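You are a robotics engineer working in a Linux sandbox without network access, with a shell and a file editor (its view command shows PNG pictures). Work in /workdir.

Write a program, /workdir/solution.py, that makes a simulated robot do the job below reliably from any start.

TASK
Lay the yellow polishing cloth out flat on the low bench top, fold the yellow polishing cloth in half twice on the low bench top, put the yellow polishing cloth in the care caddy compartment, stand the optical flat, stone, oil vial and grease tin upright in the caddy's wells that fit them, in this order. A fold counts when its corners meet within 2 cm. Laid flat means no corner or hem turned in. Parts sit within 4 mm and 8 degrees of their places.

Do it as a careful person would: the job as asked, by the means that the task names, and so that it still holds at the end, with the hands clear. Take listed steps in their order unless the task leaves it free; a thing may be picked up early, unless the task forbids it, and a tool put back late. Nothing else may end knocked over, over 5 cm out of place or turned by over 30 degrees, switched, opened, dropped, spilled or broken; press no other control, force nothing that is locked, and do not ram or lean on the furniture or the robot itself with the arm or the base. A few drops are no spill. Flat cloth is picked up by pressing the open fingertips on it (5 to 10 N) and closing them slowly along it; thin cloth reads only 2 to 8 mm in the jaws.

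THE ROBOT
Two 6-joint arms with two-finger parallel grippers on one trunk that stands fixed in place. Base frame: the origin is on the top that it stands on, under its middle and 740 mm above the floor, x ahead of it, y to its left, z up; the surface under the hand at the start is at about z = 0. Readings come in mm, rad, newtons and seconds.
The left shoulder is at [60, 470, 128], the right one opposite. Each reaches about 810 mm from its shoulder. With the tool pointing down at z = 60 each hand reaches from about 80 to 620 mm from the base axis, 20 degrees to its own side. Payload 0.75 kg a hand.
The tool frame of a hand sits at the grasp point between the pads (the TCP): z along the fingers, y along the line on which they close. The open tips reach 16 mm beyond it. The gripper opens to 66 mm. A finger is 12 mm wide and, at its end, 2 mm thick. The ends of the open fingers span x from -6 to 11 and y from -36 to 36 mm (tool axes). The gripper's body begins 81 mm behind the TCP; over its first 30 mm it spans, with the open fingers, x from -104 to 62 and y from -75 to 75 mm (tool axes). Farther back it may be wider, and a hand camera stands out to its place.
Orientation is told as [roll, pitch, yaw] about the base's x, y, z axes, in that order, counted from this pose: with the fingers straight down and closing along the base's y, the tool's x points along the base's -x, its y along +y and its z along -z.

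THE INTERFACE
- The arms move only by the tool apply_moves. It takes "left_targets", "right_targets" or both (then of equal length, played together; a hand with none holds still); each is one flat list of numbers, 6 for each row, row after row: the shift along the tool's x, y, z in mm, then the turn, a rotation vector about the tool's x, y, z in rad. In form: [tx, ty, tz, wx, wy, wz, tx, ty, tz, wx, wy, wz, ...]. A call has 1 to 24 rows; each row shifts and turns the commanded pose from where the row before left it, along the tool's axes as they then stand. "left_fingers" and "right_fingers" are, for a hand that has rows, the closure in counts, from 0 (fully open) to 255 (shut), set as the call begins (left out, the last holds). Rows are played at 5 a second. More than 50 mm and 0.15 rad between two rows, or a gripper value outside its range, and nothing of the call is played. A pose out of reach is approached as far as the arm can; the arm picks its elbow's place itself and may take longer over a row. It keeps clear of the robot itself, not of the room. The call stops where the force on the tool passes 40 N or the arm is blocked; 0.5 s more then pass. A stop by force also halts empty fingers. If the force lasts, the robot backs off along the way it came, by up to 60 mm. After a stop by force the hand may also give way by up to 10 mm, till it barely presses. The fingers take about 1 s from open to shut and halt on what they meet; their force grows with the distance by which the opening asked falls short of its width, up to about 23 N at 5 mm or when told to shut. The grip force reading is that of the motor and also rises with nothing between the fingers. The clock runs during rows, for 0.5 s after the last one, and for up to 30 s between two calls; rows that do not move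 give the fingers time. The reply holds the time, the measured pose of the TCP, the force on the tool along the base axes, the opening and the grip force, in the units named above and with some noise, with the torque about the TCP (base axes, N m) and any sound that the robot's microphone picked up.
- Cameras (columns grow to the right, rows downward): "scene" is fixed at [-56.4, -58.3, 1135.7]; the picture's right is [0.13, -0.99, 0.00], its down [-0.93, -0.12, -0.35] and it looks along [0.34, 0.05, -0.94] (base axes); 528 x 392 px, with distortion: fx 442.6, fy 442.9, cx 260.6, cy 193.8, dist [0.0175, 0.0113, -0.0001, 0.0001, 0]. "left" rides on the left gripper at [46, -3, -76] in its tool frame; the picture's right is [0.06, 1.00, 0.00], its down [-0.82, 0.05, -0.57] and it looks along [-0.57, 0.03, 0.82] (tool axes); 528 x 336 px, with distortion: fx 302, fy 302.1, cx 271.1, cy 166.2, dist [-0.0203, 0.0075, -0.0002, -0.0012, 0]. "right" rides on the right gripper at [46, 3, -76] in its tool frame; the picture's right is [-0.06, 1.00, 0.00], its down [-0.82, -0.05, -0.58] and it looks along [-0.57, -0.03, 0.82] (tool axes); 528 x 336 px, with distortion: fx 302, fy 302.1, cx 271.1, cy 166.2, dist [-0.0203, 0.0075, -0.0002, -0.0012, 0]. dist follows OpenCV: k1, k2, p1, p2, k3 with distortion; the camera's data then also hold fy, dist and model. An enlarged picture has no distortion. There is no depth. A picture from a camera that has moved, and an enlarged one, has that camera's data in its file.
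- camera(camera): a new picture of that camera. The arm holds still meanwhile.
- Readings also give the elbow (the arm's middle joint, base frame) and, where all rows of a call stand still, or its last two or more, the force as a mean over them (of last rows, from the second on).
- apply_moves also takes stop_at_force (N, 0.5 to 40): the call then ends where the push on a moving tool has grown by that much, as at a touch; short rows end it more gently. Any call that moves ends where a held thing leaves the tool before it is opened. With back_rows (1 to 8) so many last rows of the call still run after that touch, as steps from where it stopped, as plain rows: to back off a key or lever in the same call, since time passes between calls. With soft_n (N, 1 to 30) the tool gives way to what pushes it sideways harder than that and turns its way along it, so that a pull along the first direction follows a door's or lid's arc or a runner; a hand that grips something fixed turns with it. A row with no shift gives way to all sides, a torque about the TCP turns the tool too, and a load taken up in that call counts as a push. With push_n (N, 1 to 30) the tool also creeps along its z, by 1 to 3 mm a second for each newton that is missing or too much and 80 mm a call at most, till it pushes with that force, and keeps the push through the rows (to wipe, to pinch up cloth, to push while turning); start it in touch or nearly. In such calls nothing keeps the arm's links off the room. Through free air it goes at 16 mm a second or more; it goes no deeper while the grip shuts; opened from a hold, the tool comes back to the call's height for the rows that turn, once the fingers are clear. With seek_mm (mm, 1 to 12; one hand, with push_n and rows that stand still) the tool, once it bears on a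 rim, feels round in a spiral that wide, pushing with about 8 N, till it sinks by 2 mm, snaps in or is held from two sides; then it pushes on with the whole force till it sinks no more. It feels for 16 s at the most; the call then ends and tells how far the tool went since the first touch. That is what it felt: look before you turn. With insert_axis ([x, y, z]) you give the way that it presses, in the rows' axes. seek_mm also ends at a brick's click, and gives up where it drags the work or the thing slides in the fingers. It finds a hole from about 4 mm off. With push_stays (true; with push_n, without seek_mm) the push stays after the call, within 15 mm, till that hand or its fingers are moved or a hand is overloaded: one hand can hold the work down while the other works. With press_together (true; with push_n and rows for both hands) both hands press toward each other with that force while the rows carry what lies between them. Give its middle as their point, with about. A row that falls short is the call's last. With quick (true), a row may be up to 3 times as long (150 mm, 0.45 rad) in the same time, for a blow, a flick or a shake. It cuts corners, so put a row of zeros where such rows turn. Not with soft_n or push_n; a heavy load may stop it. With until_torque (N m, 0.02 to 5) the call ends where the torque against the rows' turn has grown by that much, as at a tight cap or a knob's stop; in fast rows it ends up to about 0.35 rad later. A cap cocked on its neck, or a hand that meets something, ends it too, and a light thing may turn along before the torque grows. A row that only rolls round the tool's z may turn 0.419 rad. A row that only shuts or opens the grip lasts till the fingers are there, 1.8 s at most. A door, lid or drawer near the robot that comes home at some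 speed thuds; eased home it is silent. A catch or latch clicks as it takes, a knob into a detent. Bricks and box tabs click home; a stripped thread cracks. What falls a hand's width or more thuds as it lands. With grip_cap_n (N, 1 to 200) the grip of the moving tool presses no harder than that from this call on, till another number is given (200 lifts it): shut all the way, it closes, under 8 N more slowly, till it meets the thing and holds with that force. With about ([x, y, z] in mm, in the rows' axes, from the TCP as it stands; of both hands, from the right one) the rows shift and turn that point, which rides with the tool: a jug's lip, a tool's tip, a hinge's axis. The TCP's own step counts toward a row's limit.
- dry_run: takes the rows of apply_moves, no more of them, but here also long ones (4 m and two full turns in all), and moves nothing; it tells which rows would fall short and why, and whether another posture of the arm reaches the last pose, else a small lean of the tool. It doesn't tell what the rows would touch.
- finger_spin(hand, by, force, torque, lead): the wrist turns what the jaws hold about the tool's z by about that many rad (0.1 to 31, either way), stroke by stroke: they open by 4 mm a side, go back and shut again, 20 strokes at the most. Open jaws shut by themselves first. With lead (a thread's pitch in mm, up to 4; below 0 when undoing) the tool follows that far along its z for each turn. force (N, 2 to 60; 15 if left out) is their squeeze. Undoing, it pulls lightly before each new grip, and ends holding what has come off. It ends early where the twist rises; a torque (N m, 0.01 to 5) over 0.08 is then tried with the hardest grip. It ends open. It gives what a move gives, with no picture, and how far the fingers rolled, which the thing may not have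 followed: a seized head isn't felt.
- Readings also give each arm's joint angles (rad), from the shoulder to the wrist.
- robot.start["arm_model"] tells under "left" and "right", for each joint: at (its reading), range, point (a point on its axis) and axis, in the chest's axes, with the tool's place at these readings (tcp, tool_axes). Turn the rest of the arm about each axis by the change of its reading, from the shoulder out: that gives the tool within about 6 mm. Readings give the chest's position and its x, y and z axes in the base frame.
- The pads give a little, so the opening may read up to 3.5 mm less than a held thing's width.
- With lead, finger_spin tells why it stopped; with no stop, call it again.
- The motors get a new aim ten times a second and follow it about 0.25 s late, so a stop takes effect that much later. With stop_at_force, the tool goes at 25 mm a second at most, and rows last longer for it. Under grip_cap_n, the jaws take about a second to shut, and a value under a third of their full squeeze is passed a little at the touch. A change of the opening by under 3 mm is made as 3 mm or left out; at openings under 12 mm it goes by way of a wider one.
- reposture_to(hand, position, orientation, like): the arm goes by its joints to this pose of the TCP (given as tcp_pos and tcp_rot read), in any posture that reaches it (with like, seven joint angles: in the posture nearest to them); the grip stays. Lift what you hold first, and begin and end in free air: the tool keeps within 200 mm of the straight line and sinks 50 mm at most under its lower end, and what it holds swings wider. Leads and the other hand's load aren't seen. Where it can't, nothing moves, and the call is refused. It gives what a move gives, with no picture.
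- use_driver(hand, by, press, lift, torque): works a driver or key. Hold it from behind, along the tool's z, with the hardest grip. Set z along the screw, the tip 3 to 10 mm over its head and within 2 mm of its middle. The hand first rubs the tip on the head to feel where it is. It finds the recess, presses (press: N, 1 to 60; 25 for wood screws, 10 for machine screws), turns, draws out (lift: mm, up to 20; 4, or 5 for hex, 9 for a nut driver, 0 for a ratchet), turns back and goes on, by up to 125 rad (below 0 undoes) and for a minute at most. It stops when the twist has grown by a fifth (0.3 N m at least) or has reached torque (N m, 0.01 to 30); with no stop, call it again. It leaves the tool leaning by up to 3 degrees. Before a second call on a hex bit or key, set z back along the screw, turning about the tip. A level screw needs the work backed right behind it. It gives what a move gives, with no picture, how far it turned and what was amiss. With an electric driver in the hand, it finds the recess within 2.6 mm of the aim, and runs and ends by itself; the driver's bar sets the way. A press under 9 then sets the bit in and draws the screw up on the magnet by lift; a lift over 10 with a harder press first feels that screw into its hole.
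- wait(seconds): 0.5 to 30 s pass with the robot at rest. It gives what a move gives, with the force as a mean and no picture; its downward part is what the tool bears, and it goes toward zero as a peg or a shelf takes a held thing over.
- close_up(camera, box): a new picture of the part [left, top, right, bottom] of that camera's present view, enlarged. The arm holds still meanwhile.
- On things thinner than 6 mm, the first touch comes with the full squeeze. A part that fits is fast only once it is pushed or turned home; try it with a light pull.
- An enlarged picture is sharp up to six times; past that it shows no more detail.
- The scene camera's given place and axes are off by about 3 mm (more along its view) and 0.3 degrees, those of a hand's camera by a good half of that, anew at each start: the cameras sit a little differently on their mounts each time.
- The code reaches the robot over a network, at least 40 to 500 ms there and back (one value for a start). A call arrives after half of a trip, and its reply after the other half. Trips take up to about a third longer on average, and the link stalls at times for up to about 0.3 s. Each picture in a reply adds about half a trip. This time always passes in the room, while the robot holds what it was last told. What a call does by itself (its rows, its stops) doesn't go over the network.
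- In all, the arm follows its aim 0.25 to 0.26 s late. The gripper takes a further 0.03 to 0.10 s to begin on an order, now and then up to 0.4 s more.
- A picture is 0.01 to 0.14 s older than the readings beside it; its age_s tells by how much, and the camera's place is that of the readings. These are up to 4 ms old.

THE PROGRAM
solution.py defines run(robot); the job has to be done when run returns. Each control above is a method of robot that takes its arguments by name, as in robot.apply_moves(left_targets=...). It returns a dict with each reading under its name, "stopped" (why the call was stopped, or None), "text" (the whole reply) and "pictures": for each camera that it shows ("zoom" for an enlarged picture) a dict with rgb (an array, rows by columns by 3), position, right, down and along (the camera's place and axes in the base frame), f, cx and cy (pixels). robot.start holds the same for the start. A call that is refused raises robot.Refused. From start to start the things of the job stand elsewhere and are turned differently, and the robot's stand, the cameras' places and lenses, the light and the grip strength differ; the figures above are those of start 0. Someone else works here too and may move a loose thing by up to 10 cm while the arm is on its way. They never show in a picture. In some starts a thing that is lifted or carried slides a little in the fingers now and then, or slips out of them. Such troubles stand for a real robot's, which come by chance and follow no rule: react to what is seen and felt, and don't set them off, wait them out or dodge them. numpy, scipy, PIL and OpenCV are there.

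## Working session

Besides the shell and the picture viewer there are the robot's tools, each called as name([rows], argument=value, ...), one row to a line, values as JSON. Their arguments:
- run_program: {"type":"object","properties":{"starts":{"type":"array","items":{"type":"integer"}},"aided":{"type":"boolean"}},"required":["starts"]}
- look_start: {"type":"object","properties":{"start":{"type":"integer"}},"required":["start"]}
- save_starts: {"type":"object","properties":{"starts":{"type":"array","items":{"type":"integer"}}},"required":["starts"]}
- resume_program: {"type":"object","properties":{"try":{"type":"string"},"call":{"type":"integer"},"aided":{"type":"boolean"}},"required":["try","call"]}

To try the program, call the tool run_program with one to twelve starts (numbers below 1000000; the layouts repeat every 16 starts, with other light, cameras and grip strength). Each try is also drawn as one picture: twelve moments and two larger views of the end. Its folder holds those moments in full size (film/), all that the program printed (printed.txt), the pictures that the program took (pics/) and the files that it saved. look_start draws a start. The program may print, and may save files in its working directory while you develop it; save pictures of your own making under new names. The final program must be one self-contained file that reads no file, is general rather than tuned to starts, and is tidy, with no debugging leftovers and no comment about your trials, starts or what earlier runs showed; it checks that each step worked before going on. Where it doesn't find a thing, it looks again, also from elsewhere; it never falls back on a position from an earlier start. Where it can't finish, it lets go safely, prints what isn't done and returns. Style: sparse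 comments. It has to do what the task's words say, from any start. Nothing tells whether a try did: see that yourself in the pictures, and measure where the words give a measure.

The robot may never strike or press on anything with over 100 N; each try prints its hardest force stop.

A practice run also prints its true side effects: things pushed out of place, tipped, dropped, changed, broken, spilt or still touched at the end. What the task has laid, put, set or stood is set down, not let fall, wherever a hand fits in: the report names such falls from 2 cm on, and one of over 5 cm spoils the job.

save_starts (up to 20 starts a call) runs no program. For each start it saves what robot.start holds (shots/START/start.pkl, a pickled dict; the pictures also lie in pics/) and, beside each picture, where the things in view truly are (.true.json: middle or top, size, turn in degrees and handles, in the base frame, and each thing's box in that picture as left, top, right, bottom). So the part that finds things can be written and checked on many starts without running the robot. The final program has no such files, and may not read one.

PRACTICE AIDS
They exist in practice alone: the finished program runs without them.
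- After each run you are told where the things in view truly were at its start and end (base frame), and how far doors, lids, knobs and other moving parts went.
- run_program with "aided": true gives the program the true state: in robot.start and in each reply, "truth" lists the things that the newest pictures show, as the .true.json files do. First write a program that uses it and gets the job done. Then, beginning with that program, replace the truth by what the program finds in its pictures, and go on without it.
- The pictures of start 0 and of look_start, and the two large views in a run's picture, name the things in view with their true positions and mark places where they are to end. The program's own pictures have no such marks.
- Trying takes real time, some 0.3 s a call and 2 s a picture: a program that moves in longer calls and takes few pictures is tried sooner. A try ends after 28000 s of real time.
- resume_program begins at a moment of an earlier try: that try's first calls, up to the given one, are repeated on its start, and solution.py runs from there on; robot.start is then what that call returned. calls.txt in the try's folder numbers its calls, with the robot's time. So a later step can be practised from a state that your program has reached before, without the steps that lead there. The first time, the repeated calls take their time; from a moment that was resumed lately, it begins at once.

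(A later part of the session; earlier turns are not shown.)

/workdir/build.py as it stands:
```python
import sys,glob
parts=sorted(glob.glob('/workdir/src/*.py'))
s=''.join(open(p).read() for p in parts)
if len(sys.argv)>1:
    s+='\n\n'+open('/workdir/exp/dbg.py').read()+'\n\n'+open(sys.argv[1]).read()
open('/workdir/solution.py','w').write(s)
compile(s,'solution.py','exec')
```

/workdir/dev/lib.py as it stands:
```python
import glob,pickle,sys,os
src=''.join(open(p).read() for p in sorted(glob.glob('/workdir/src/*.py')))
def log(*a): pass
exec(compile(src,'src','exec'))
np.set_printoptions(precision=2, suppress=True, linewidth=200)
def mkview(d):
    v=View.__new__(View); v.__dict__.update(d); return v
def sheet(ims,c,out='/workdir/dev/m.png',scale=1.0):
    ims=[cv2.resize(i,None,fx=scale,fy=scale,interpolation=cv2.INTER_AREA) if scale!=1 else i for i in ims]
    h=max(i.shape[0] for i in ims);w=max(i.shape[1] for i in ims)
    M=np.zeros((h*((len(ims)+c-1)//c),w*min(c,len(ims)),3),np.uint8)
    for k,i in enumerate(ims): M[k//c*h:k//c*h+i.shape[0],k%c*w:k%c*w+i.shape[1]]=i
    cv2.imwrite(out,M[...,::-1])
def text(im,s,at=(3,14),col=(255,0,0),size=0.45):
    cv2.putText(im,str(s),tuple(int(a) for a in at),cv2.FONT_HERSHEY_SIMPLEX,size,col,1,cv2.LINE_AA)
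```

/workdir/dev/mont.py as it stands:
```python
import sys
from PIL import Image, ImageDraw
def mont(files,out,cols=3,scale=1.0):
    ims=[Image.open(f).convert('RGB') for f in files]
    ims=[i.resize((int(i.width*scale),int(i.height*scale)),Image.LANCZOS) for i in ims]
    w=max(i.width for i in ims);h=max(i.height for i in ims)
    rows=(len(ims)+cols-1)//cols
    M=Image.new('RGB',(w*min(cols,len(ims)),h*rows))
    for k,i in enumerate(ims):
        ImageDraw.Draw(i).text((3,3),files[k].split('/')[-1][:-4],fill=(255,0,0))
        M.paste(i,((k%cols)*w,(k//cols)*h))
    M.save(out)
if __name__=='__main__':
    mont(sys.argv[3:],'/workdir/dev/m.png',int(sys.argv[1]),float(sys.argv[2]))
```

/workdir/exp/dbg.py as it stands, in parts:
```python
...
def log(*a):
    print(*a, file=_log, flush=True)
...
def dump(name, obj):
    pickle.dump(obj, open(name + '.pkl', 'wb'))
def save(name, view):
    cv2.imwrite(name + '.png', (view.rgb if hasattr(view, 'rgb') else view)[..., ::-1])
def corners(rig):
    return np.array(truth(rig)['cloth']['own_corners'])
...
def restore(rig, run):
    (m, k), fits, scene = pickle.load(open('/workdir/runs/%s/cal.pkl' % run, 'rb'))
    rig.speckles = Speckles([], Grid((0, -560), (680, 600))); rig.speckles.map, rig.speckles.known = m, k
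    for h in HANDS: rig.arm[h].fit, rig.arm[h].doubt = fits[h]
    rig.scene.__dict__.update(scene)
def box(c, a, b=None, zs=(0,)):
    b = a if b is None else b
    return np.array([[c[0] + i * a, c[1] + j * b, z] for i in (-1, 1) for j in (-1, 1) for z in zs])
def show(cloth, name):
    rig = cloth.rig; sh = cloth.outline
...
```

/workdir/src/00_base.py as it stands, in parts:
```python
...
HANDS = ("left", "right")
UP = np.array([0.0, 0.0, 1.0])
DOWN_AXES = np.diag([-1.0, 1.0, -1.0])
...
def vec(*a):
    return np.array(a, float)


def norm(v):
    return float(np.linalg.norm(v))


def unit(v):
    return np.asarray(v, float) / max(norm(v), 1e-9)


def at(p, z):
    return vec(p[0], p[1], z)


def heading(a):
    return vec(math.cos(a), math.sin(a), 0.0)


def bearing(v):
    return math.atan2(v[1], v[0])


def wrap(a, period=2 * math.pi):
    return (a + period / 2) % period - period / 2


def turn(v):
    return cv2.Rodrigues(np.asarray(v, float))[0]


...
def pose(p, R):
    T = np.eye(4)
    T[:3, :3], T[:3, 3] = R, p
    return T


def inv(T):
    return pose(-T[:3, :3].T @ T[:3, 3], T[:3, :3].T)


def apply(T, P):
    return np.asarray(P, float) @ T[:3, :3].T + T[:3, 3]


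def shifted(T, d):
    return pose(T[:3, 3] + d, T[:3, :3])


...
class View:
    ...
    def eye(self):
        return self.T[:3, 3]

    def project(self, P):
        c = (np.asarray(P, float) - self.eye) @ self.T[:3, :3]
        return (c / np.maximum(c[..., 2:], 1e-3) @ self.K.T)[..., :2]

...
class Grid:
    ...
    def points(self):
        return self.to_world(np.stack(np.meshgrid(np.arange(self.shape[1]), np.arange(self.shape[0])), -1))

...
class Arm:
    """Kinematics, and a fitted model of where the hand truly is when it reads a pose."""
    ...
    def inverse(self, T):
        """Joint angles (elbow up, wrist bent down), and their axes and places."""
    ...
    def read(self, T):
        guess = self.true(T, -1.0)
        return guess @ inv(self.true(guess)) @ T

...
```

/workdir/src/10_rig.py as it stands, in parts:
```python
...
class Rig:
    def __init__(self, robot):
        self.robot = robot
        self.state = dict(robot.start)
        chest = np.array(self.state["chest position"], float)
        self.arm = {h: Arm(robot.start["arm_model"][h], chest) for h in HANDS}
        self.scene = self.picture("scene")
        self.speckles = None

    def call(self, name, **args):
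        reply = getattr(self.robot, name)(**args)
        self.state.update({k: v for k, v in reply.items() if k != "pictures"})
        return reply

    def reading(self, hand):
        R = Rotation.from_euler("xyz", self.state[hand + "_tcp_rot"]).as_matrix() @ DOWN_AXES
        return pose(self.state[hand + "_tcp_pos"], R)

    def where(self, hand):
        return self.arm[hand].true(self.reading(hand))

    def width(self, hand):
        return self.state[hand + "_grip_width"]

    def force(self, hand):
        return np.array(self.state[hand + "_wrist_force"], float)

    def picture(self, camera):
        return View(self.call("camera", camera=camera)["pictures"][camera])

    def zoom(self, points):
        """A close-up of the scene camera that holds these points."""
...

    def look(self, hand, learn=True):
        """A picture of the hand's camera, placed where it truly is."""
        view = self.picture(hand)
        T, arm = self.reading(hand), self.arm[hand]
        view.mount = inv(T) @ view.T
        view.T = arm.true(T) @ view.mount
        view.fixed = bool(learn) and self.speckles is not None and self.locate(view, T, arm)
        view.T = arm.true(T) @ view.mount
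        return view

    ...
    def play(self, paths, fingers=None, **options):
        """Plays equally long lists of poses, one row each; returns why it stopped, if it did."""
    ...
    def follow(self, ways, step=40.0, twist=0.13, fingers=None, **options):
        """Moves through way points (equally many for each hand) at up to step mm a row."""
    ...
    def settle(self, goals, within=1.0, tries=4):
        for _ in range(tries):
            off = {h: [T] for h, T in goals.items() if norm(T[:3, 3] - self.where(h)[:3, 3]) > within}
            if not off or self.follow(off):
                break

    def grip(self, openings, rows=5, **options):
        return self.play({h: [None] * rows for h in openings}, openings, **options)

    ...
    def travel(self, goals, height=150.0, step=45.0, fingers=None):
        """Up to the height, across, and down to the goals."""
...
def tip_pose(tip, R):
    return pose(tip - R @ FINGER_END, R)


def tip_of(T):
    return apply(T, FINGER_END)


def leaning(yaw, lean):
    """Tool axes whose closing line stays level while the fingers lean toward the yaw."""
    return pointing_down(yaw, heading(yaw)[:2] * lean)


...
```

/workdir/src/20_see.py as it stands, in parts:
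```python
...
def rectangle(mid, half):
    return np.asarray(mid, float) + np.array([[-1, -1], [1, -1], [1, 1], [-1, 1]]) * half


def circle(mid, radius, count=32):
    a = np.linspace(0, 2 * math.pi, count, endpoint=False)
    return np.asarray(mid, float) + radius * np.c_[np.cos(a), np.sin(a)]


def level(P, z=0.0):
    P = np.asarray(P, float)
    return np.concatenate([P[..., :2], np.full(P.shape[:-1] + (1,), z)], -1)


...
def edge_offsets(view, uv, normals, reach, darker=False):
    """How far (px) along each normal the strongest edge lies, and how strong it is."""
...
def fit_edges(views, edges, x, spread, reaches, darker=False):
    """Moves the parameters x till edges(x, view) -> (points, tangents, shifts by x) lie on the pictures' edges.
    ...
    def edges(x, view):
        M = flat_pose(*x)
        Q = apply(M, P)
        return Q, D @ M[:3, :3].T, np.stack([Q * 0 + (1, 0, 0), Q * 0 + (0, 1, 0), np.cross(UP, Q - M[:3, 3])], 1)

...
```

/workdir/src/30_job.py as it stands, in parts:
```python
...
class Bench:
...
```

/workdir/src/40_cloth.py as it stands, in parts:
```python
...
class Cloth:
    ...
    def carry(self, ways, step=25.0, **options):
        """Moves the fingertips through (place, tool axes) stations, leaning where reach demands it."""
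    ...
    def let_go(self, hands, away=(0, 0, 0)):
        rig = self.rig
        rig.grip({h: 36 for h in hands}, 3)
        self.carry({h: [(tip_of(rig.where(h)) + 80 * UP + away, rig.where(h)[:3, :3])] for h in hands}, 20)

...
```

View /workdir/runs/026_start0/f.png

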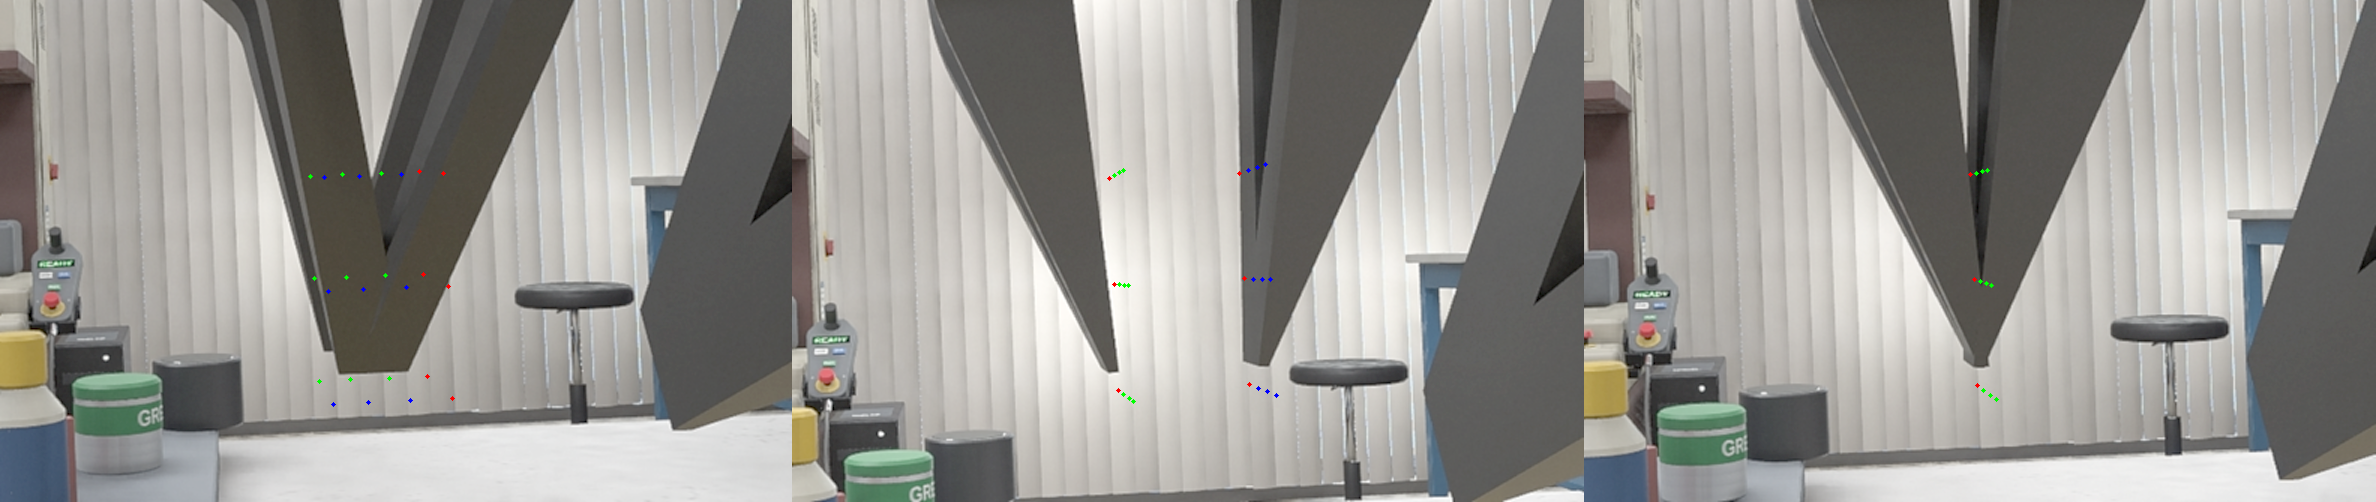

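```bash
cd /workdir && cat > dev/t_tip.py <<'EOF'
from lib import *
ims=[]
for s in (0,5):
    st=pickle.load(open(f'/workdir/shots/{s}/start.pkl','rb'))
    for h in HANDS:
        v=View(st['pictures'][h]); R=Rotation.from_euler("xyz", st[h+"_tcp_rot"]).as_matrix()@DOWN_AXES; T=pose(st[h+'_tcp_pos'],R)
        print(s,h,apply(inv(T),v.eye),st[h+'_grip_width'])
        im=(255*(v.rgb/255.)**0.6).astype(np.uint8); im=cv2.resize(im,None,fx=2,fy=2,interpolation=cv2.INTER_CUBIC)
        for sg in (-1,1):
            for x in (-3,8):
                for y in (33,35):
                    p=v.project(apply(T,vec(x,sg*y,16)))*2+0.5; cv2.circle(im,(int(p[0]),int(p[1])),1,(255,0,0),-1)
        ims.append(im[100:672])
sheet(ims,2,scale=0.8)
EOF
cd dev && python3 t_tip.py
```

```text
0 left [ 46.69  -2.11 -77.2 ] 66.0
0 right [ 47.08   2.01 -77.35] 66.0
5 left [ 45.99  -3.8  -77.76] 65.9
5 right [ 45.73   3.66 -77.76] 65.9
```

View /workdir/dev/m.png

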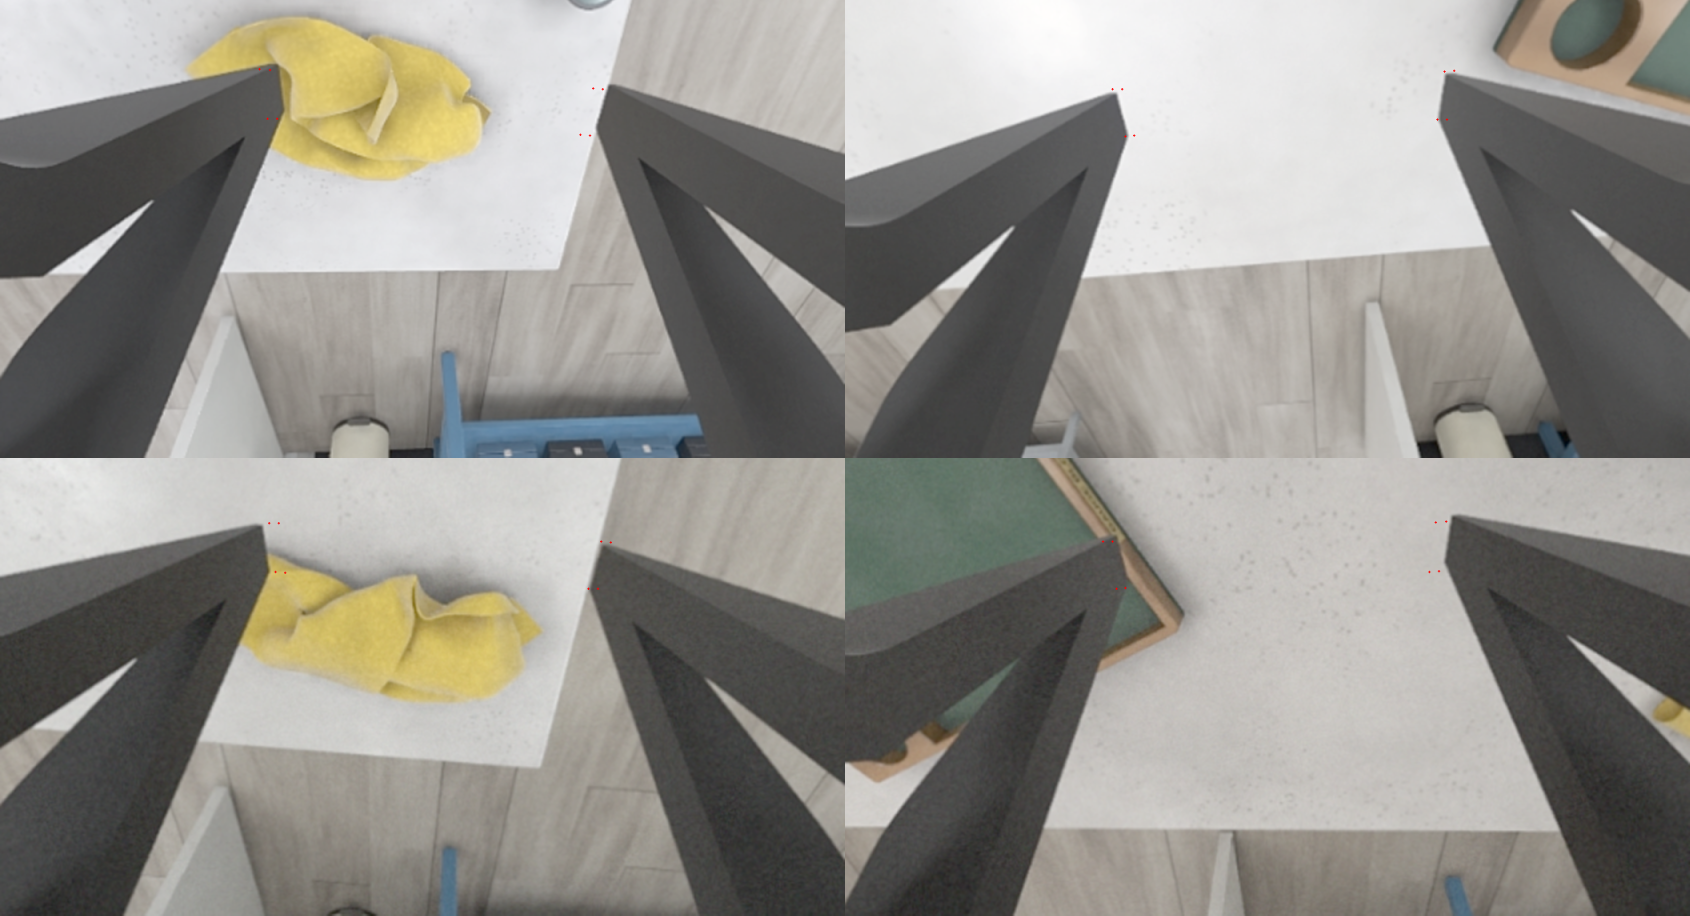

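```bash
cd /workdir && cat > dev/t_tip2.py <<'EOF'
from lib import *
data=[]
for s in range(16):
    st=pickle.load(open(f'/workdir/shots/{s}/start.pkl','rb'))
    for h in HANDS:
        v=View(st['pictures'][h]); R=Rotation.from_euler("xyz", st[h+"_tcp_rot"]).as_matrix()@DOWN_AXES; T=pose(st[h+'_tcp_pos'],R)
        v.T=inv(T)@v.T; data.append((v,st[h+'_grip_width']))
def model(g,w):
    x0,a,x1,b,c,t=g
    P,D=[],[]
    for s in (-1,1):
        line=[vec(x1+b*30,s*(w/2+t+c*30),-14),vec(x1,s*(w/2+t),16),vec(x1,s*w/2,16),vec(x0,s*w/2,16),vec(x0-a*30,s*(w/2+0.04*30),-14)]
        for k in (0,2,3):
            p,q=line[k],line[k+1]
            f=np.linspace(0.15,0.85,8) if k==2 else np.linspace(0.06,0.94,14)
            P+=[p+(q-p)*u for u in f]; D+=[unit(q-p)*s]*len(f)
    return np.array(P),np.array(D)
def fit(v,w,g,reaches=(5,3,1.5,1)):
    P,D=model(g,w)
    return fit_edges([v],lambda x,view:(P+x,D,np.tile(np.eye(3),(len(P),1,1))),[0,0,0],[3,3,3],reaches,darker=True)
g=vec(-3,0.25,8,0.25,0.42,2)
for it in range(4):
    res=[fit(v,w,g) for v,w in data]; X=np.array([r[0] for r in res]); print(g,'mean',X.mean(0),'std',X.std(0),'share',np.array([r[1] for r in res]).round(2)[:32:3])
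    A=[];Y=[]
    for (v,w),x in zip(data,X):
        P,D=model(g,w); uv=v.project(P+x); t=v.project(P+x+D)-uv; n=t[:,::-1]*[1,-1]/np.linalg.norm(t,axis=1,keepdims=True)
        o,s=edge_offsets(v,uv,n,6 if it<2 else 3,True)
        J=np.stack([((v.project(model(g+1e-3*e,w)[0]+x)-uv)*n).sum(1)/1e-3 for e in np.eye(6)],1)
        K=np.stack([((v.project(P+x+1e-3*e)-uv)*n).sum(1)/1e-3 for e in np.eye(3)],1)
        ok=s>0.12; J,K,o=J[ok],K[ok],o[ok]; Q=np.eye(len(o))-K@np.linalg.solve(K.T@K+np.eye(3)*0.3,K.T)
        A.append(Q@J); Y.append(Q@(o+K@x))
    A=np.vstack(A);Y=np.concatenate(Y)
    g=g+np.linalg.solve(A.T@A+np.diag([1,100,1,1e4,100,100]),A.T@Y); print('rms',Y.std())
print(X.round(1).tolist())
EOF
cd dev && python3 t_tip2.py
```

```text
[-3.    0.25  8.    0.25  0.42  2.  ] mean [ 1.02  0.22 -4.38] std [1.38 1.36 1.91] share [0.61 0.53 0.6  0.58 0.58 0.62 0.67 0.67 0.64 0.56 0.57]
rms 1.6453582754543281
[-2.38  0.25  7.43  0.23  0.3   2.02] mean [ 1.28  0.18 -1.63] std [1.45 1.35 1.65] share [0.94 0.93 1.   0.86 0.93 0.97 1.   0.93 0.83 1.   0.92]
rms 0.634839712331493
[-2.32  0.25  7.42  0.22  0.37  2.07] mean [ 1.2   0.18 -1.66] std [1.46 1.35 1.65] share [0.93 0.86 0.99 0.89 0.93 0.97 0.97 0.93 0.89 0.99 0.94]
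rms 0.35470840079654886
[-2.31  0.25  7.46  0.21  0.4   2.09] mean [ 1.18  0.18 -1.69] std [1.46 1.35 1.64] share [0.93 0.88 0.96 0.92 0.9  0.99 1.   0.94 0.85 1.   0.93]
rms 0.36554420073685523
[[2.1, 2.1, -1.3], [0.8, -0.5, -2.3], [3.1, 1.1, -2.5], [1.4, -1.9, -4.0], [1.9, 0.9, -0.7], [-0.4, -1.6, -0.4], [0.5, 0.4, -2.0], [1.5, 1.4, -0.6], [1.2, -0.2, -3.1], [-1.9, 1.5, -2.4], [1.8, -1.8, -4.8], [2.8, 2.0, -2.6], [-0.3, 0.3, -1.2], [1.6, 0.4, 1.1], [0.6, -0.6, 0.2], [-1.4, -1.5, 0.2], [-0.8, -1.1, -0.6], [2.2, 3.6, -0.3], [-0.9, -1.5, -0.1], [4.9, 0.8, -4.0], [0.1, 2.3, -0.2], [1.9, -0.4, -2.2], [1.3, -0.6, -1.6], [1.8, -0.5, -2.5], [3.3, -1.1, -1.8], [-0.1, 0.4, 0.9], [0.2, 1.9, 0.0], [2.0, 1.6, -1.0], [3.3, -0.4, -4.0], [0.7, 0.2, -4.7], [1.2, -0.5, -0.9], [1.4, -1.2, -4.6]]
```

```bash
cd /workdir && python3 - <<'EOF'
import re
p='src/10_rig.py'; s=open(p).read()
s=s.replace('''        self.speckles = None

''','''        self.speckles = None
        self.mount_error = {h: np.zeros(3) for h in HANDS}

''',1)
s=s.replace('''        view.mount = inv(T) @ view.T
''','''        view.mount = shifted(inv(T) @ view.T, -self.mount_error[hand])
''',1)
s=s.replace('''    def look(self, hand, learn=True):''','''    def sight_fingers(self, hand):
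        """Finds how the hand's camera truly sits, from where it sees the fingers' edges."""
        view = self.picture(hand)
        view.T = inv(self.reading(hand)) @ view.T
        P, D, half = [], [], self.width(hand) / 2 + 0.65
        for s in (-1, 1):
            rim = np.array([[14.1, half + 14.1, -14], [7.8, half + 2.1, 16], [7.8, half, 16],
                            [-2.1, half, 16], [-9.6, half + 1.2, -14]]) * [1, s, 1]
            for a, b in (rim[0:2], rim[2:4], rim[3:5]):
                marks = np.linspace(0.12, 0.88, 12)
                P += [a + (b - a) * t for t in marks]
                D += [s * unit(b - a)] * len(marks)
        P, D = np.array(P), np.array(D)
        x, share = fit_edges([view], lambda x, _: (P + x, D, np.tile(np.eye(3), (len(P), 1, 1))),
                             [0, 0, 0], [2, 2, 2], (5, 3, 1.5, 1), darker=True)
        if share > 0.7:
            self.mount_error[hand] = x
        return share > 0.7

    def look(self, hand, learn=True):''',1)
open(p,'w').write(s)
p='exp/dbg.py'; s=open(p).read()
s=s.replace('''    rig.scene.__dict__.update(scene)
''','''    rig.scene.__dict__.update(scene)
    if run.startswith('009'):
        for h,x in (('left',vec(1.0,2.0,0.4)),('right',vec(-0.3,-0.6,-0.6))):
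            rig.mount_error[h]=x; rig.arm[h].fit[12:15]+=x/1.5
''')
open(p,'w').write(s)
EOF
cat > exp/e22.py <<'EOF'
def tilt(rig,h):
    return round(math.degrees(rig.where(h)[2,1]),2)
def press(rig,goals,opening,push,**o):
    rig.travel({h: shifted(T, 50 * UP) for h, T in goals.items()}, 130, fingers={h: opening for h in goals})
    near = {h: shifted(T, 9 * UP) for h, T in goals.items()}
    rig.follow({h: [T] for h, T in near.items()}, 15)
    rig.settle(near, 0.8, 3)
    log("  near", [(tip_of(rig.where(h)) - tip_of(T),tilt(rig,h)) for h, T in goals.items()])
    rig.play({h: [None] * 6 for h in goals}, push_n=push,**o)
    log("  pressed", [(tip_of(rig.where(h)) - tip_of(T), rig.force(h),tilt(rig,h)) for h, T in goals.items()])
def rect(cloth,name):
    sh=cloth.look(); show(cloth,name)
    r=cv2.minAreaRect(sh.points.astype(np.float32)); log('rect',np.r_[r[0],r[1],r[2]]); return r
def quad(sh):
    return sorted([t['at'] for t in sh.tips()],key=lambda p:-p[0])
def fold1(cloth,V):
    rig=cloth.rig
    sh=cloth.look(); P=quad(sh)
    a,b=sorted(P[:2],key=lambda p:-p[1]); c,d=sorted(P[-2:],key=lambda p:-p[1])
    l,r=(a+c)/2+(V['b1'],0),(b+d)/2+(V['b1'],0); u=unit(r-l); log('flat',corners(rig).tolist(),a,b,c,d)
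    goals={'left':tip_pose(at(l+14*u,0),leaning(bearing(u),0)),'right':tip_pose(at(r-14*u,0),leaning(bearing(-u),0))}
    press(rig,goals,48,7); rig.grip({h:0 for h in HANDS},6,push_n=7)
    save('p1',rig.zoom(level(sh.mid+rectangle((0,0),170)))); log('  shut',corners(rig).tolist(),[rig.width(h) for h in HANDS],[tip_of(rig.where(h)) for h in HANDS])
    tips={h:tip_of(T) for h,T in goals.items()}; mid=sum(tips.values())/2; swing=math.pi/2-wrap(bearing(-u)-math.pi/2); tail=vec(335,90,0); way=vec(0,-1,0)
    def st(places): return {h:[(p+turn([0,0,swing*k])@(tips[h]-mid),turn([0,0,swing*k])@T[:3,:3]) for p,k in places] for h,T in goals.items()}
    cloth.carry(st([(mid+185*UP,0)]+[(mid+(tail-mid)*k+185*UP,k) for k in (0.33,0.67,1)]),20)
    rig.picture('scene'); log('hanging',corners(rig).tolist(),rig.width('left'),rig.width('right'))
    cloth.carry(st([(tail+150*UP,1),(tail+way*125+40*UP,1),(tail+way*175+13*UP,1)]),15)
    cloth.let_go(HANDS,way*15)
def fold2(cloth,V):
    rig=cloth.rig
    (cx,cy),(w,h),ang=rect(cloth,'c1'); P=cloth.outline.points
    along=wrap(math.radians(ang+(90 if w>h else 0))-math.pi/2,math.pi)+math.pi/2; u=heading(along); v=heading(along-math.pi/2); mid=vec(cx,cy,0)+V['b2']*v
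    Q=(level(P)-mid)@np.c_[v,u]; Q=Q[abs(Q[:,0])<25]; hi,lo=np.median(Q[Q[:,1]>0,1]),np.median(Q[Q[:,1]<0,1]); log('hi lo',hi,lo,mid)
    k=V['lean']
    goals={'left':tip_pose(mid+u*(hi-V['hem']-5*math.cos(k))+5*math.sin(k)*UP,leaning(along,-k)),'right':tip_pose(mid+u*(lo+V['fold']),leaning(along+math.pi,0))}
    o={}
    for h in ('left','right') if V.get('each') else ():
        pass
    rig.travel({h: shifted(T, 50 * UP) for h, T in goals.items()}, 130, fingers={h: V['open'] for h in goals})
    near = {h: shifted(T, 9 * UP) for h, T in goals.items()}
    rig.follow({h: [T] for h, T in near.items()}, 15); rig.settle(near, 0.8, 3)
    for h,T in goals.items():
        o=dict(push_n=V['push'],insert_axis=(T[:3,:3].T@-UP).round(3).tolist())
        rig.play({h:[None]*6},**o)
        log("  pressed", tip_of(rig.where(h)) - tip_of(T), rig.force(h),tilt(rig,h))
        if h=='left': save('w1',rig.picture('left').rgb[::-1,::-1])
        if h=='right': pass
        if V.get('seq'): rig.grip({h:0},6,**o)
    if not V.get('seq'):
        R=goals['left'][:3,:3]
        rig.grip({h:0 for h in HANDS},6,push_n=V['push'])
    save('w2',rig.picture('left').rgb[::-1,::-1])
    save('p2',rig.zoom(level(mid[:2]+rectangle((0,0),170)))); log('  shut',corners(rig).tolist(),[rig.width(h) for h in HANDS],[tip_of(rig.where(h))-tip_of(T) for h,T in goals.items()])
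    tips={h:tip_of(T) for h,T in goals.items()}
    st=lambda places:{h:[(tips[h]+vec(s,0,z),T[:3,:3]) for s,z in places] for h,T in goals.items()}
    cloth.carry(st([(0,60),(0,175),(50,175)]),15)
    rig.picture('scene'); log('hanging',corners(rig).tolist(),rig.width('left'),rig.width('right'))
    cloth.carry(st([(50,140),(-65,40),(-115,12)]),15)
    cloth.let_go(HANDS,vec(-15,0,0))
    rect(cloth,'c2')
def run(robot):
    rig=Rig(robot); restore(rig,'009_start0')
    bench=Bench(rig); cloth=Cloth(bench,170)
    V=eval(open('/workdir/exp/var.txt').read())
    try:
        if V.get('b1'): fold1(cloth,V)
        fold2(cloth,V)
    except Failed as e: log('FAILED',e)
EOF
echo "dict(b1=14,b2=8,hem=4.5,fold=9,open=48,push=7,lean=0.35)" > exp/var.txt; python3 build.py exp/e22.py
```

```text
(no output)
```

resume_program(try="013_start0", call=188, aided=true)

```text
start 0: the program ran to its end; ended at 473 s after 20 calls; force stops 0; side effects: none; picture: runs/027_start0/film.png
truly, at the start (base frame, mm): yellow polishing cloth middle [420.0, 336.0, 20.0], its own corners [[476.0, 338.0, 1.0], [420.0, 444.0, 16.0], [404.0, 343.0, 84.0], [357.0, 239.0, 1.0]], 24% lying open; low bench top top [230.0, -200.0, 0.0], turned 90.0 degrees; care caddy compartment top [417.0, -125.0, 5.0], turned 161.0 degrees; wooden care caddy middle [405.0, -158.0, 11.0], turned 161.0 degrees; round optical flat middle [302.0, 496.0, 34.0], turned -50.0 degrees; red deburring stone middle [232.0, 338.0, 35.0], turned 44.0 degrees; small oil vial middle [245.0, 252.0, 54.0], turned 174.0 degrees; small grease tin middle [267.0, 402.0, 36.0], turned 88.0 degrees; grey care kit board middle [266.0, 375.0, 9.0], turned 88.0 degrees
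truly, at the end (base frame, mm): yellow polishing cloth middle [335.0, -18.0, 3.0], its own corners [[497.0, 67.0, 3.0], [181.0, 66.0, 4.0], [173.0, 39.0, 2.0], [488.0, 44.0, 3.0]], 52% lying open; low bench top top [230.0, -200.0, 0.0], turned 90.0 degrees; care caddy compartment top [417.0, -425.0, 5.0], turned 161.0 degrees; wooden care caddy middle [405.0, -458.0, 11.0], turned 161.0 degrees; round optical flat middle [302.0, 496.0, 34.0], turned -50.0 degrees; red deburring stone middle [232.0, 338.0, 35.0], turned 44.0 degrees; small oil vial middle [245.0, 252.0, 54.0], turned 174.0 degrees; small grease tin middle [267.0, 402.0, 36.0], turned 88.0 degrees; grey care kit board middle [266.0, 375.0, 9.0], turned 88.0 degrees
```

```bash
cd /workdir && R=runs/027_start0; cat $R/log.txt; python3 dev/mont.py 3 1.1 $R/p1.png $R/c1.png $R/w1.png $R/w2.png $R/p2.png $R/c2.png
```

```text
flat [[189.0, -159.0, 1.0], [193.0, 159.0, 1.0], [504.0, 158.0, 1.0], [503.0, -151.0, 1.0]] [501.7 152.5] [ 499.6 -153.7] [192.4 153.3] [ 188.6 -160.7]
  near [(array([-1.5,  2.1,  7.2]), -0.39), (array([-0.1,  0.5,  7.3]), 0.03)]
  pressed [(array([ 3.1, -3.4, -0.3]), array([-1.7,  1.9, 11.9]), 0.53), (array([2.2, 2.9, 1.7]), array([ 0.8,  0.7, 15.3]), -0.68)]
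  shut [[204.0, -158.0, 1.0], [211.0, 160.0, 1.0], [489.0, 159.0, 1.0], [482.0, -155.0, 1.0]] [3.2, 2.8] [array([364.8, 134.9,  -0.4]), array([ 359. , -139.7,    1.4])]
hanging [[502.0, 91.0, 22.0], [187.0, 113.0, 22.0], [179.0, 101.0, 54.0], [492.0, 92.0, 56.0]] 2.8 2.8
FAILED the left hand did not get to its place (None)Traceback (most recent call last):
  File "/workdir/dev/mont.py", line 14, in <module>
    mont(sys.argv[3:],'/workdir/dev/m.png',int(sys.argv[1]),float(sys.argv[2]))
    ~~~~^^^^^^^^^^^^^^^^^^^^^^^^^^^^^^^^^^^^^^^^^^^^^^^^^^^^^^^^^^^^^^^^^^^^^^^
  File "/workdir/dev/mont.py", line 4, in mont
    ims=[Image.open(f).convert('RGB') for f in files]
         ~~~~~~~~~~^^^
    fp = builtins.open(filename, "rb")
FileNotFoundError: [Errno 2] No such file or directory: 'runs/027_start0/c1.png'
```

View /workdir/dev/m.png

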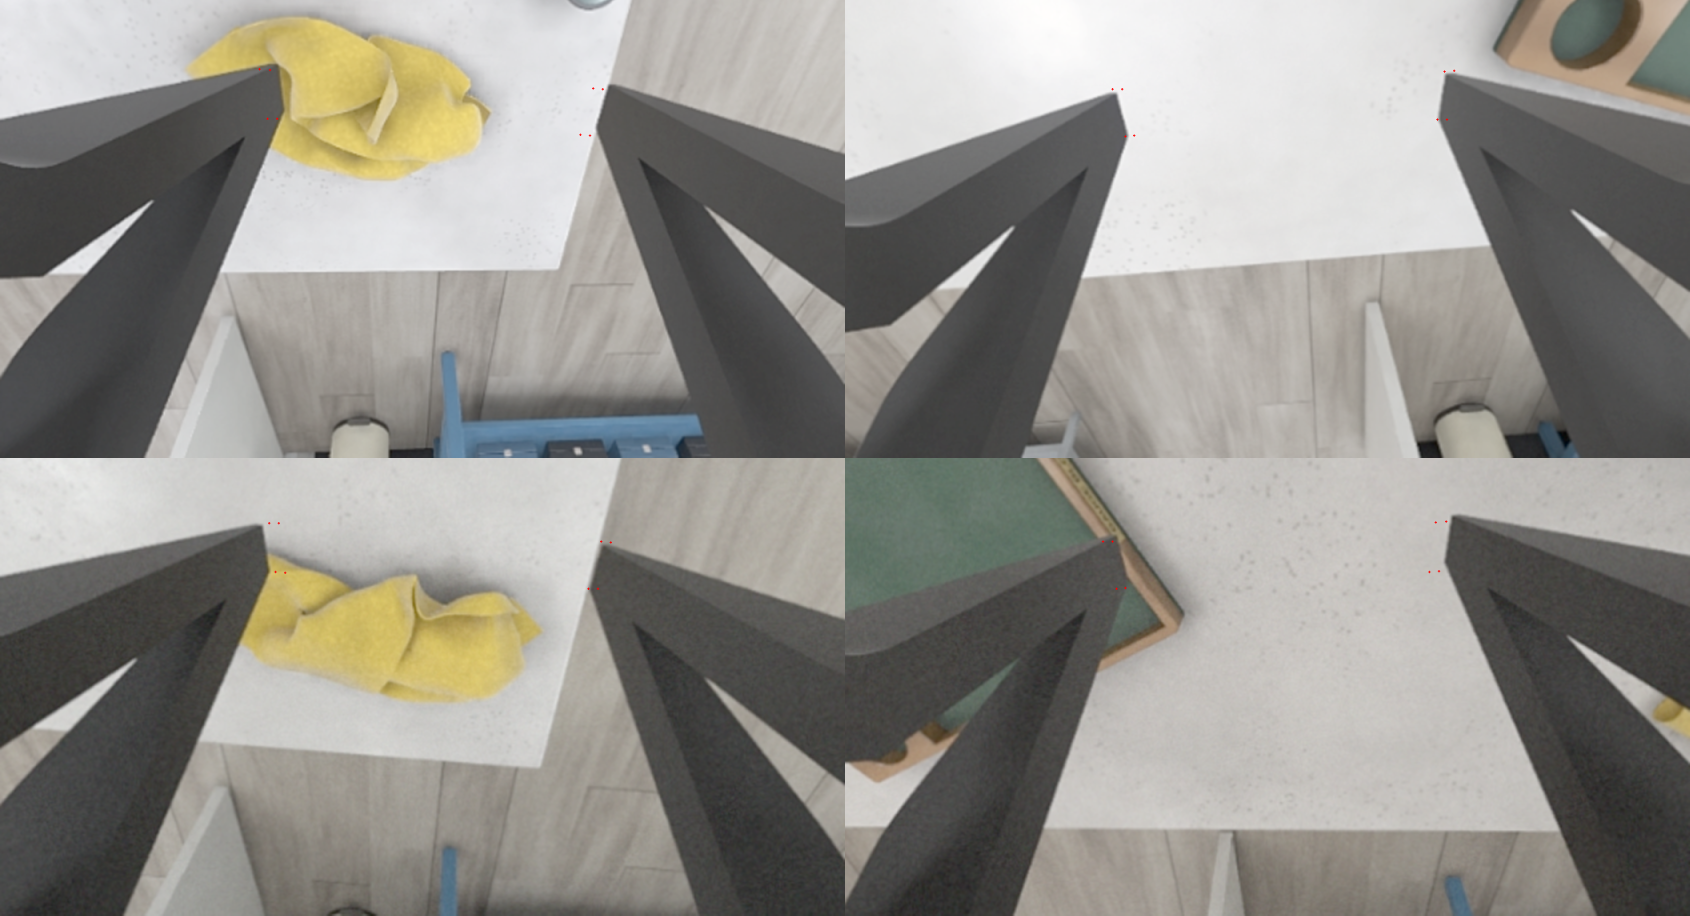

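```bash
cd /workdir && tail -4 runs/027_start0/calls.txt | cut -c1-200; cat > exp/e23.py <<'EOF'
def run(robot):
    rig=Rig(robot); restore(rig,'009_start0')
    out={}
    for h,p,yaw in (('right',(340,-230,110),-math.pi/2),('left',(340,200,110),math.pi/2)):
        rig.travel({h:pose(vec(*p),leaning(yaw,0))})
        rec=[]
        for ax in range(6):
            st=1.5 if ax<3 else 0.008
            for s in [1]*5+[-1]*10+[1]*5:
                row=[0.0]*6; row[ax]=s*st
                rig.call('apply_moves',**{h+'_targets':row})
                rec.append((row,rig.reading(h),rig.state[h+'_joint angles'],rig.state[h+'_wrist_force'],rig.state['time_s']))
        for k in range(4):
            rig.call('wait',seconds=2); rec.append(([0]*6,rig.reading(h),rig.state[h+'_joint angles'],rig.state[h+'_wrist_force'],rig.state['time_s']))
        out[h]=rec
    dump('rec',out); log(rig.state['text'])
EOF
python3 build.py exp/e23.py
```

```text
205 461.4 s apply_moves
206 463.7 s apply_moves
207 469.3 s apply_moves
208 473.2 s apply_moves
```

resume_program(try="013_start0", call=188)

```text
start 0: the program ran to its end; ended at 668 s after 251 calls; force stops 0; side effects: none; picture: runs/028_start0/film.png
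truly, at the start (base frame, mm): yellow polishing cloth middle [420.0, 336.0, 20.0], its own corners [[476.0, 338.0, 1.0], [420.0, 444.0, 16.0], [404.0, 343.0, 84.0], [357.0, 239.0, 1.0]], 24% lying open; low bench top top [230.0, -200.0, 0.0], turned 90.0 degrees; care caddy compartment top [417.0, -125.0, 5.0], turned 161.0 degrees; wooden care caddy middle [405.0, -158.0, 11.0], turned 161.0 degrees; round optical flat middle [302.0, 496.0, 34.0], turned -50.0 degrees; red deburring stone middle [232.0, 338.0, 35.0], turned 44.0 degrees; small oil vial middle [245.0, 252.0, 54.0], turned 174.0 degrees; small grease tin middle [267.0, 402.0, 36.0], turned 88.0 degrees; grey care kit board middle [266.0, 375.0, 9.0], turned 88.0 degrees
truly, at the end (base frame, mm): yellow polishing cloth middle [348.0, 1.0, 2.0], its own corners [[189.0, -159.0, 1.0], [193.0, 159.0, 1.0], [504.0, 158.0, 1.0], [503.0, -151.0, 1.0]], 99% lying open; low bench top top [230.0, -200.0, 0.0], turned 90.0 degrees; wooden care caddy middle [405.0, -458.0, 11.0], turned 161.0 degrees; round optical flat middle [302.0, 496.0, 34.0], turned -50.0 degrees; red deburring stone middle [232.0, 338.0, 35.0], turned 44.0 degrees; small oil vial middle [245.0, 252.0, 54.0], turned 174.0 degrees; small grease tin middle [267.0, 402.0, 36.0], turned 88.0 degrees; grey care kit board middle [266.0, 375.0, 9.0], turned 88.0 degrees
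```

```bash
cd /workdir && cat runs/028_start0/log.txt | cut -c1-200; cat > dev/t_fric.py <<'EOF'
from lib import *
out=pickle.load(open('/workdir/runs/028_start0/rec.pkl','rb')); st=pickle.load(open('/workdir/shots/0/start.pkl','rb'))
ims=[]
for h,rec in out.items():
    arm=Arm(st['arm_model'][h],np.array(st['chest position']))
    C=rec[0][1].copy(); Q=[];QC=[];E=[]
    for k,(row,T,q,f,t) in enumerate(rec):
        if k: C=C@pose(row[:3],turn(row[3:]))
        Q.append(arm.inverse(T)[0]); QC.append(arm.inverse(C)[0]); E.append((T-C)[:3,3])
    Q=np.array(Q);QC=np.array(QC);E=np.array(E)
    im=np.full((900,760,3),255,np.uint8)
    for j in range(6):
        for A,col in ((QC,(0,0,255)),(Q,(255,0,0))):
            cv2.polylines(im,[np.c_[np.arange(len(A))*6,75+150*j-(A[:,j]-QC[0,j])*1000*(2 if j<3 else 1)].astype(np.int32)],False,col,1,cv2.LINE_AA)
        text(im,'j%d  cmd-read range mrad %.1f..%.1f'%(j,1000*(QC-Q)[:,j].min(),1000*(QC-Q)[:,j].max()),(3,14+150*j),(0,0,0))
    ims.append(im); print(h,'tcp err',E.min(0),E.max(0)); print(E[:40].round(1).tolist()); print(E[-6:].tolist())
sheet(ims,2)
EOF
cd dev; python3 t_fric.py
```

```text
time_s: 668.4
left_tcp_pos: [337.0, 209.3, 100.8]
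left_tcp_rot: [0.033, 0.01, 1.623]
left_wrist_force: [1.0, -0.9, 0.1]
left_mean force: [1.08, -1.13, -0.41]
left_torque: [-0.01, 0.05, 0.04]
left_grip_width: 0.0
left_grip_force: 17.5
left_joint angles: [0.738, 0.159, 0.0, 1.803, 0.033, 1.196, 2.347]
left_elbow: [139.0, 398.1, 415.0]
right_tcp_pos: [344.2, -240.8, 100.7]
right_tcp_rot: [-0.011, -0.084, -1.548]
right_wrist_force: [0.2, 0.1, -0.4]
right_mean force: [-0.18, -0.11, 0.04]
right_torque: [0.01, 0.01, 0.03]
right_grip_width: 0.0
right_grip_force: 18.4
right_joint angles: [0.71, 0.141, 0.0, 1.831, -0.061, 1.232, 2.281]
right_elbow: [137.0, -403.9, 417.1]
chest position: [-0.2, 0.1, 127.9]
chest axes: [[1.0, 0.0, 0.0], [0.0, 1.0, 0.0], [0.0, 0.0, 1.0]]
right tcp err [-5.23 -2.61 -9.1 ] [0.   2.58 1.15]
[[0.0, 0.0, 0.0], [-0.9, -0.6, -0.8], [-1.7, -1.3, -2.0], [-1.7, -1.2, -2.5], [-2.8, -1.4, -2.1], [-2.7, 0.2, -2.1], [-2.7, 1.8, -2.2], [-1.8, 1.6, -2.9], [-1.0, 2.1, -2.9], [-1.9, 2.0, -4.7], [-1.9, 1.8, -5.8], [-1.8, 2.6, -6.2], [-2.0, 2.2, -7.0], [-2.2, 1.8, -7.3], [-2.2, 2.2, -6.7], [-2.0, 0.5, -6.4], [-2.0, -0.9, -6.2], [-2.9, -1.7, -6.0], [-3.0, -2.6, -5.8], [-2.3, -2.2, -4.1], [-3.2, -1.0, -2.8], [-3.8, -0.5, -2.9], [-4.7, 0.1, -2.8], [-4.6, 0.2, -3.1], [-4.2, 0.7, -2.3], [-2.6, 0.7, -2.3], [-1.1, 0.7, -2.3], [-0.1, 0.3, -2.9], [-0.6, 0.3, -4.3], [-0.8, 0.4, -5.1], [-0.3, 0.1, -6.1], [-0.9, -0.2, -6.4], [-0.2, -0.5, -6.6], [-0.0, 0.2, -7.1], [-0.9, -0.1, -7.4], [-2.5, -0.1, -7.3], [-3.9, -0.0, -7.1], [-5.0, -0.4, -6.9], [-5.2, -1.1, -6.1], [-4.5, -0.4, -4.4]]
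[[-2.7280934241940713, -0.005552923400443888, -5.82585187626772], [-2.2280934241940713, -0.40555292340044957, -5.82585187626772], [-2.6280934241940486, -0.1055529234004382, -5.725851876267711], [-2.7280934241940713, -0.1055529234004382, -5.625851876267717], [-2.7280934241940713, -0.20555292340043252, -5.525851876267723], [-2.7280934241940713, -0.20555292340043252, -5.425851876267714]]
left tcp err [ -5.83   0.   -12.86] [0.  6.1 0. ]
[[0.0, 0.0, 0.0], [-0.2, 1.3, -0.3], [-1.0, 2.3, -1.3], [-2.2, 2.5, -1.6], [-2.8, 3.8, -2.5], [-2.5, 2.4, -3.2], [-2.3, 0.8, -3.3], [-2.6, 0.8, -5.1], [-3.0, 1.4, -6.3], [-3.3, 1.0, -7.3], [-2.9, 1.0, -7.7], [-2.7, 1.2, -8.8], [-3.3, 1.1, -8.1], [-2.4, 1.9, -8.0], [-3.0, 1.5, -8.8], [-3.2, 3.1, -8.8], [-3.2, 4.6, -8.8], [-3.4, 5.9, -8.7], [-4.0, 5.7, -7.8], [-4.4, 6.0, -7.7], [-3.4, 5.3, -7.5], [-2.8, 4.2, -7.2], [-2.2, 3.2, -7.3], [-1.1, 2.9, -7.3], [-0.9, 2.5, -7.9], [-2.5, 2.5, -7.9], [-4.0, 2.5, -7.9], [-4.9, 3.0, -7.5], [-5.3, 3.8, -7.0], [-5.6, 2.9, -5.7], [-5.1, 2.6, -4.6], [-5.8, 3.3, -4.2], [-5.5, 2.9, -4.1], [-5.3, 3.8, -4.7], [-5.5, 3.3, -4.5], [-3.5, 3.1, -4.3], [-2.0, 3.2, -4.2], [-0.8, 3.1, -4.2], [-0.5, 2.6, -4.8], [-0.7, 3.5, -6.8]]
[[-2.935231783814629, 3.20179606260092, -7.265503041669547], [-2.935231783814629, 3.20179606260092, -7.165503041669538], [-2.935231783814629, 3.20179606260092, -7.065503041669544], [-2.935231783814629, 3.20179606260092, -6.96550304166955], [-2.935231783814629, 3.20179606260092, -6.865503041669541], [-2.935231783814629, 3.3017960626009426, -6.765503041669547]]
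```

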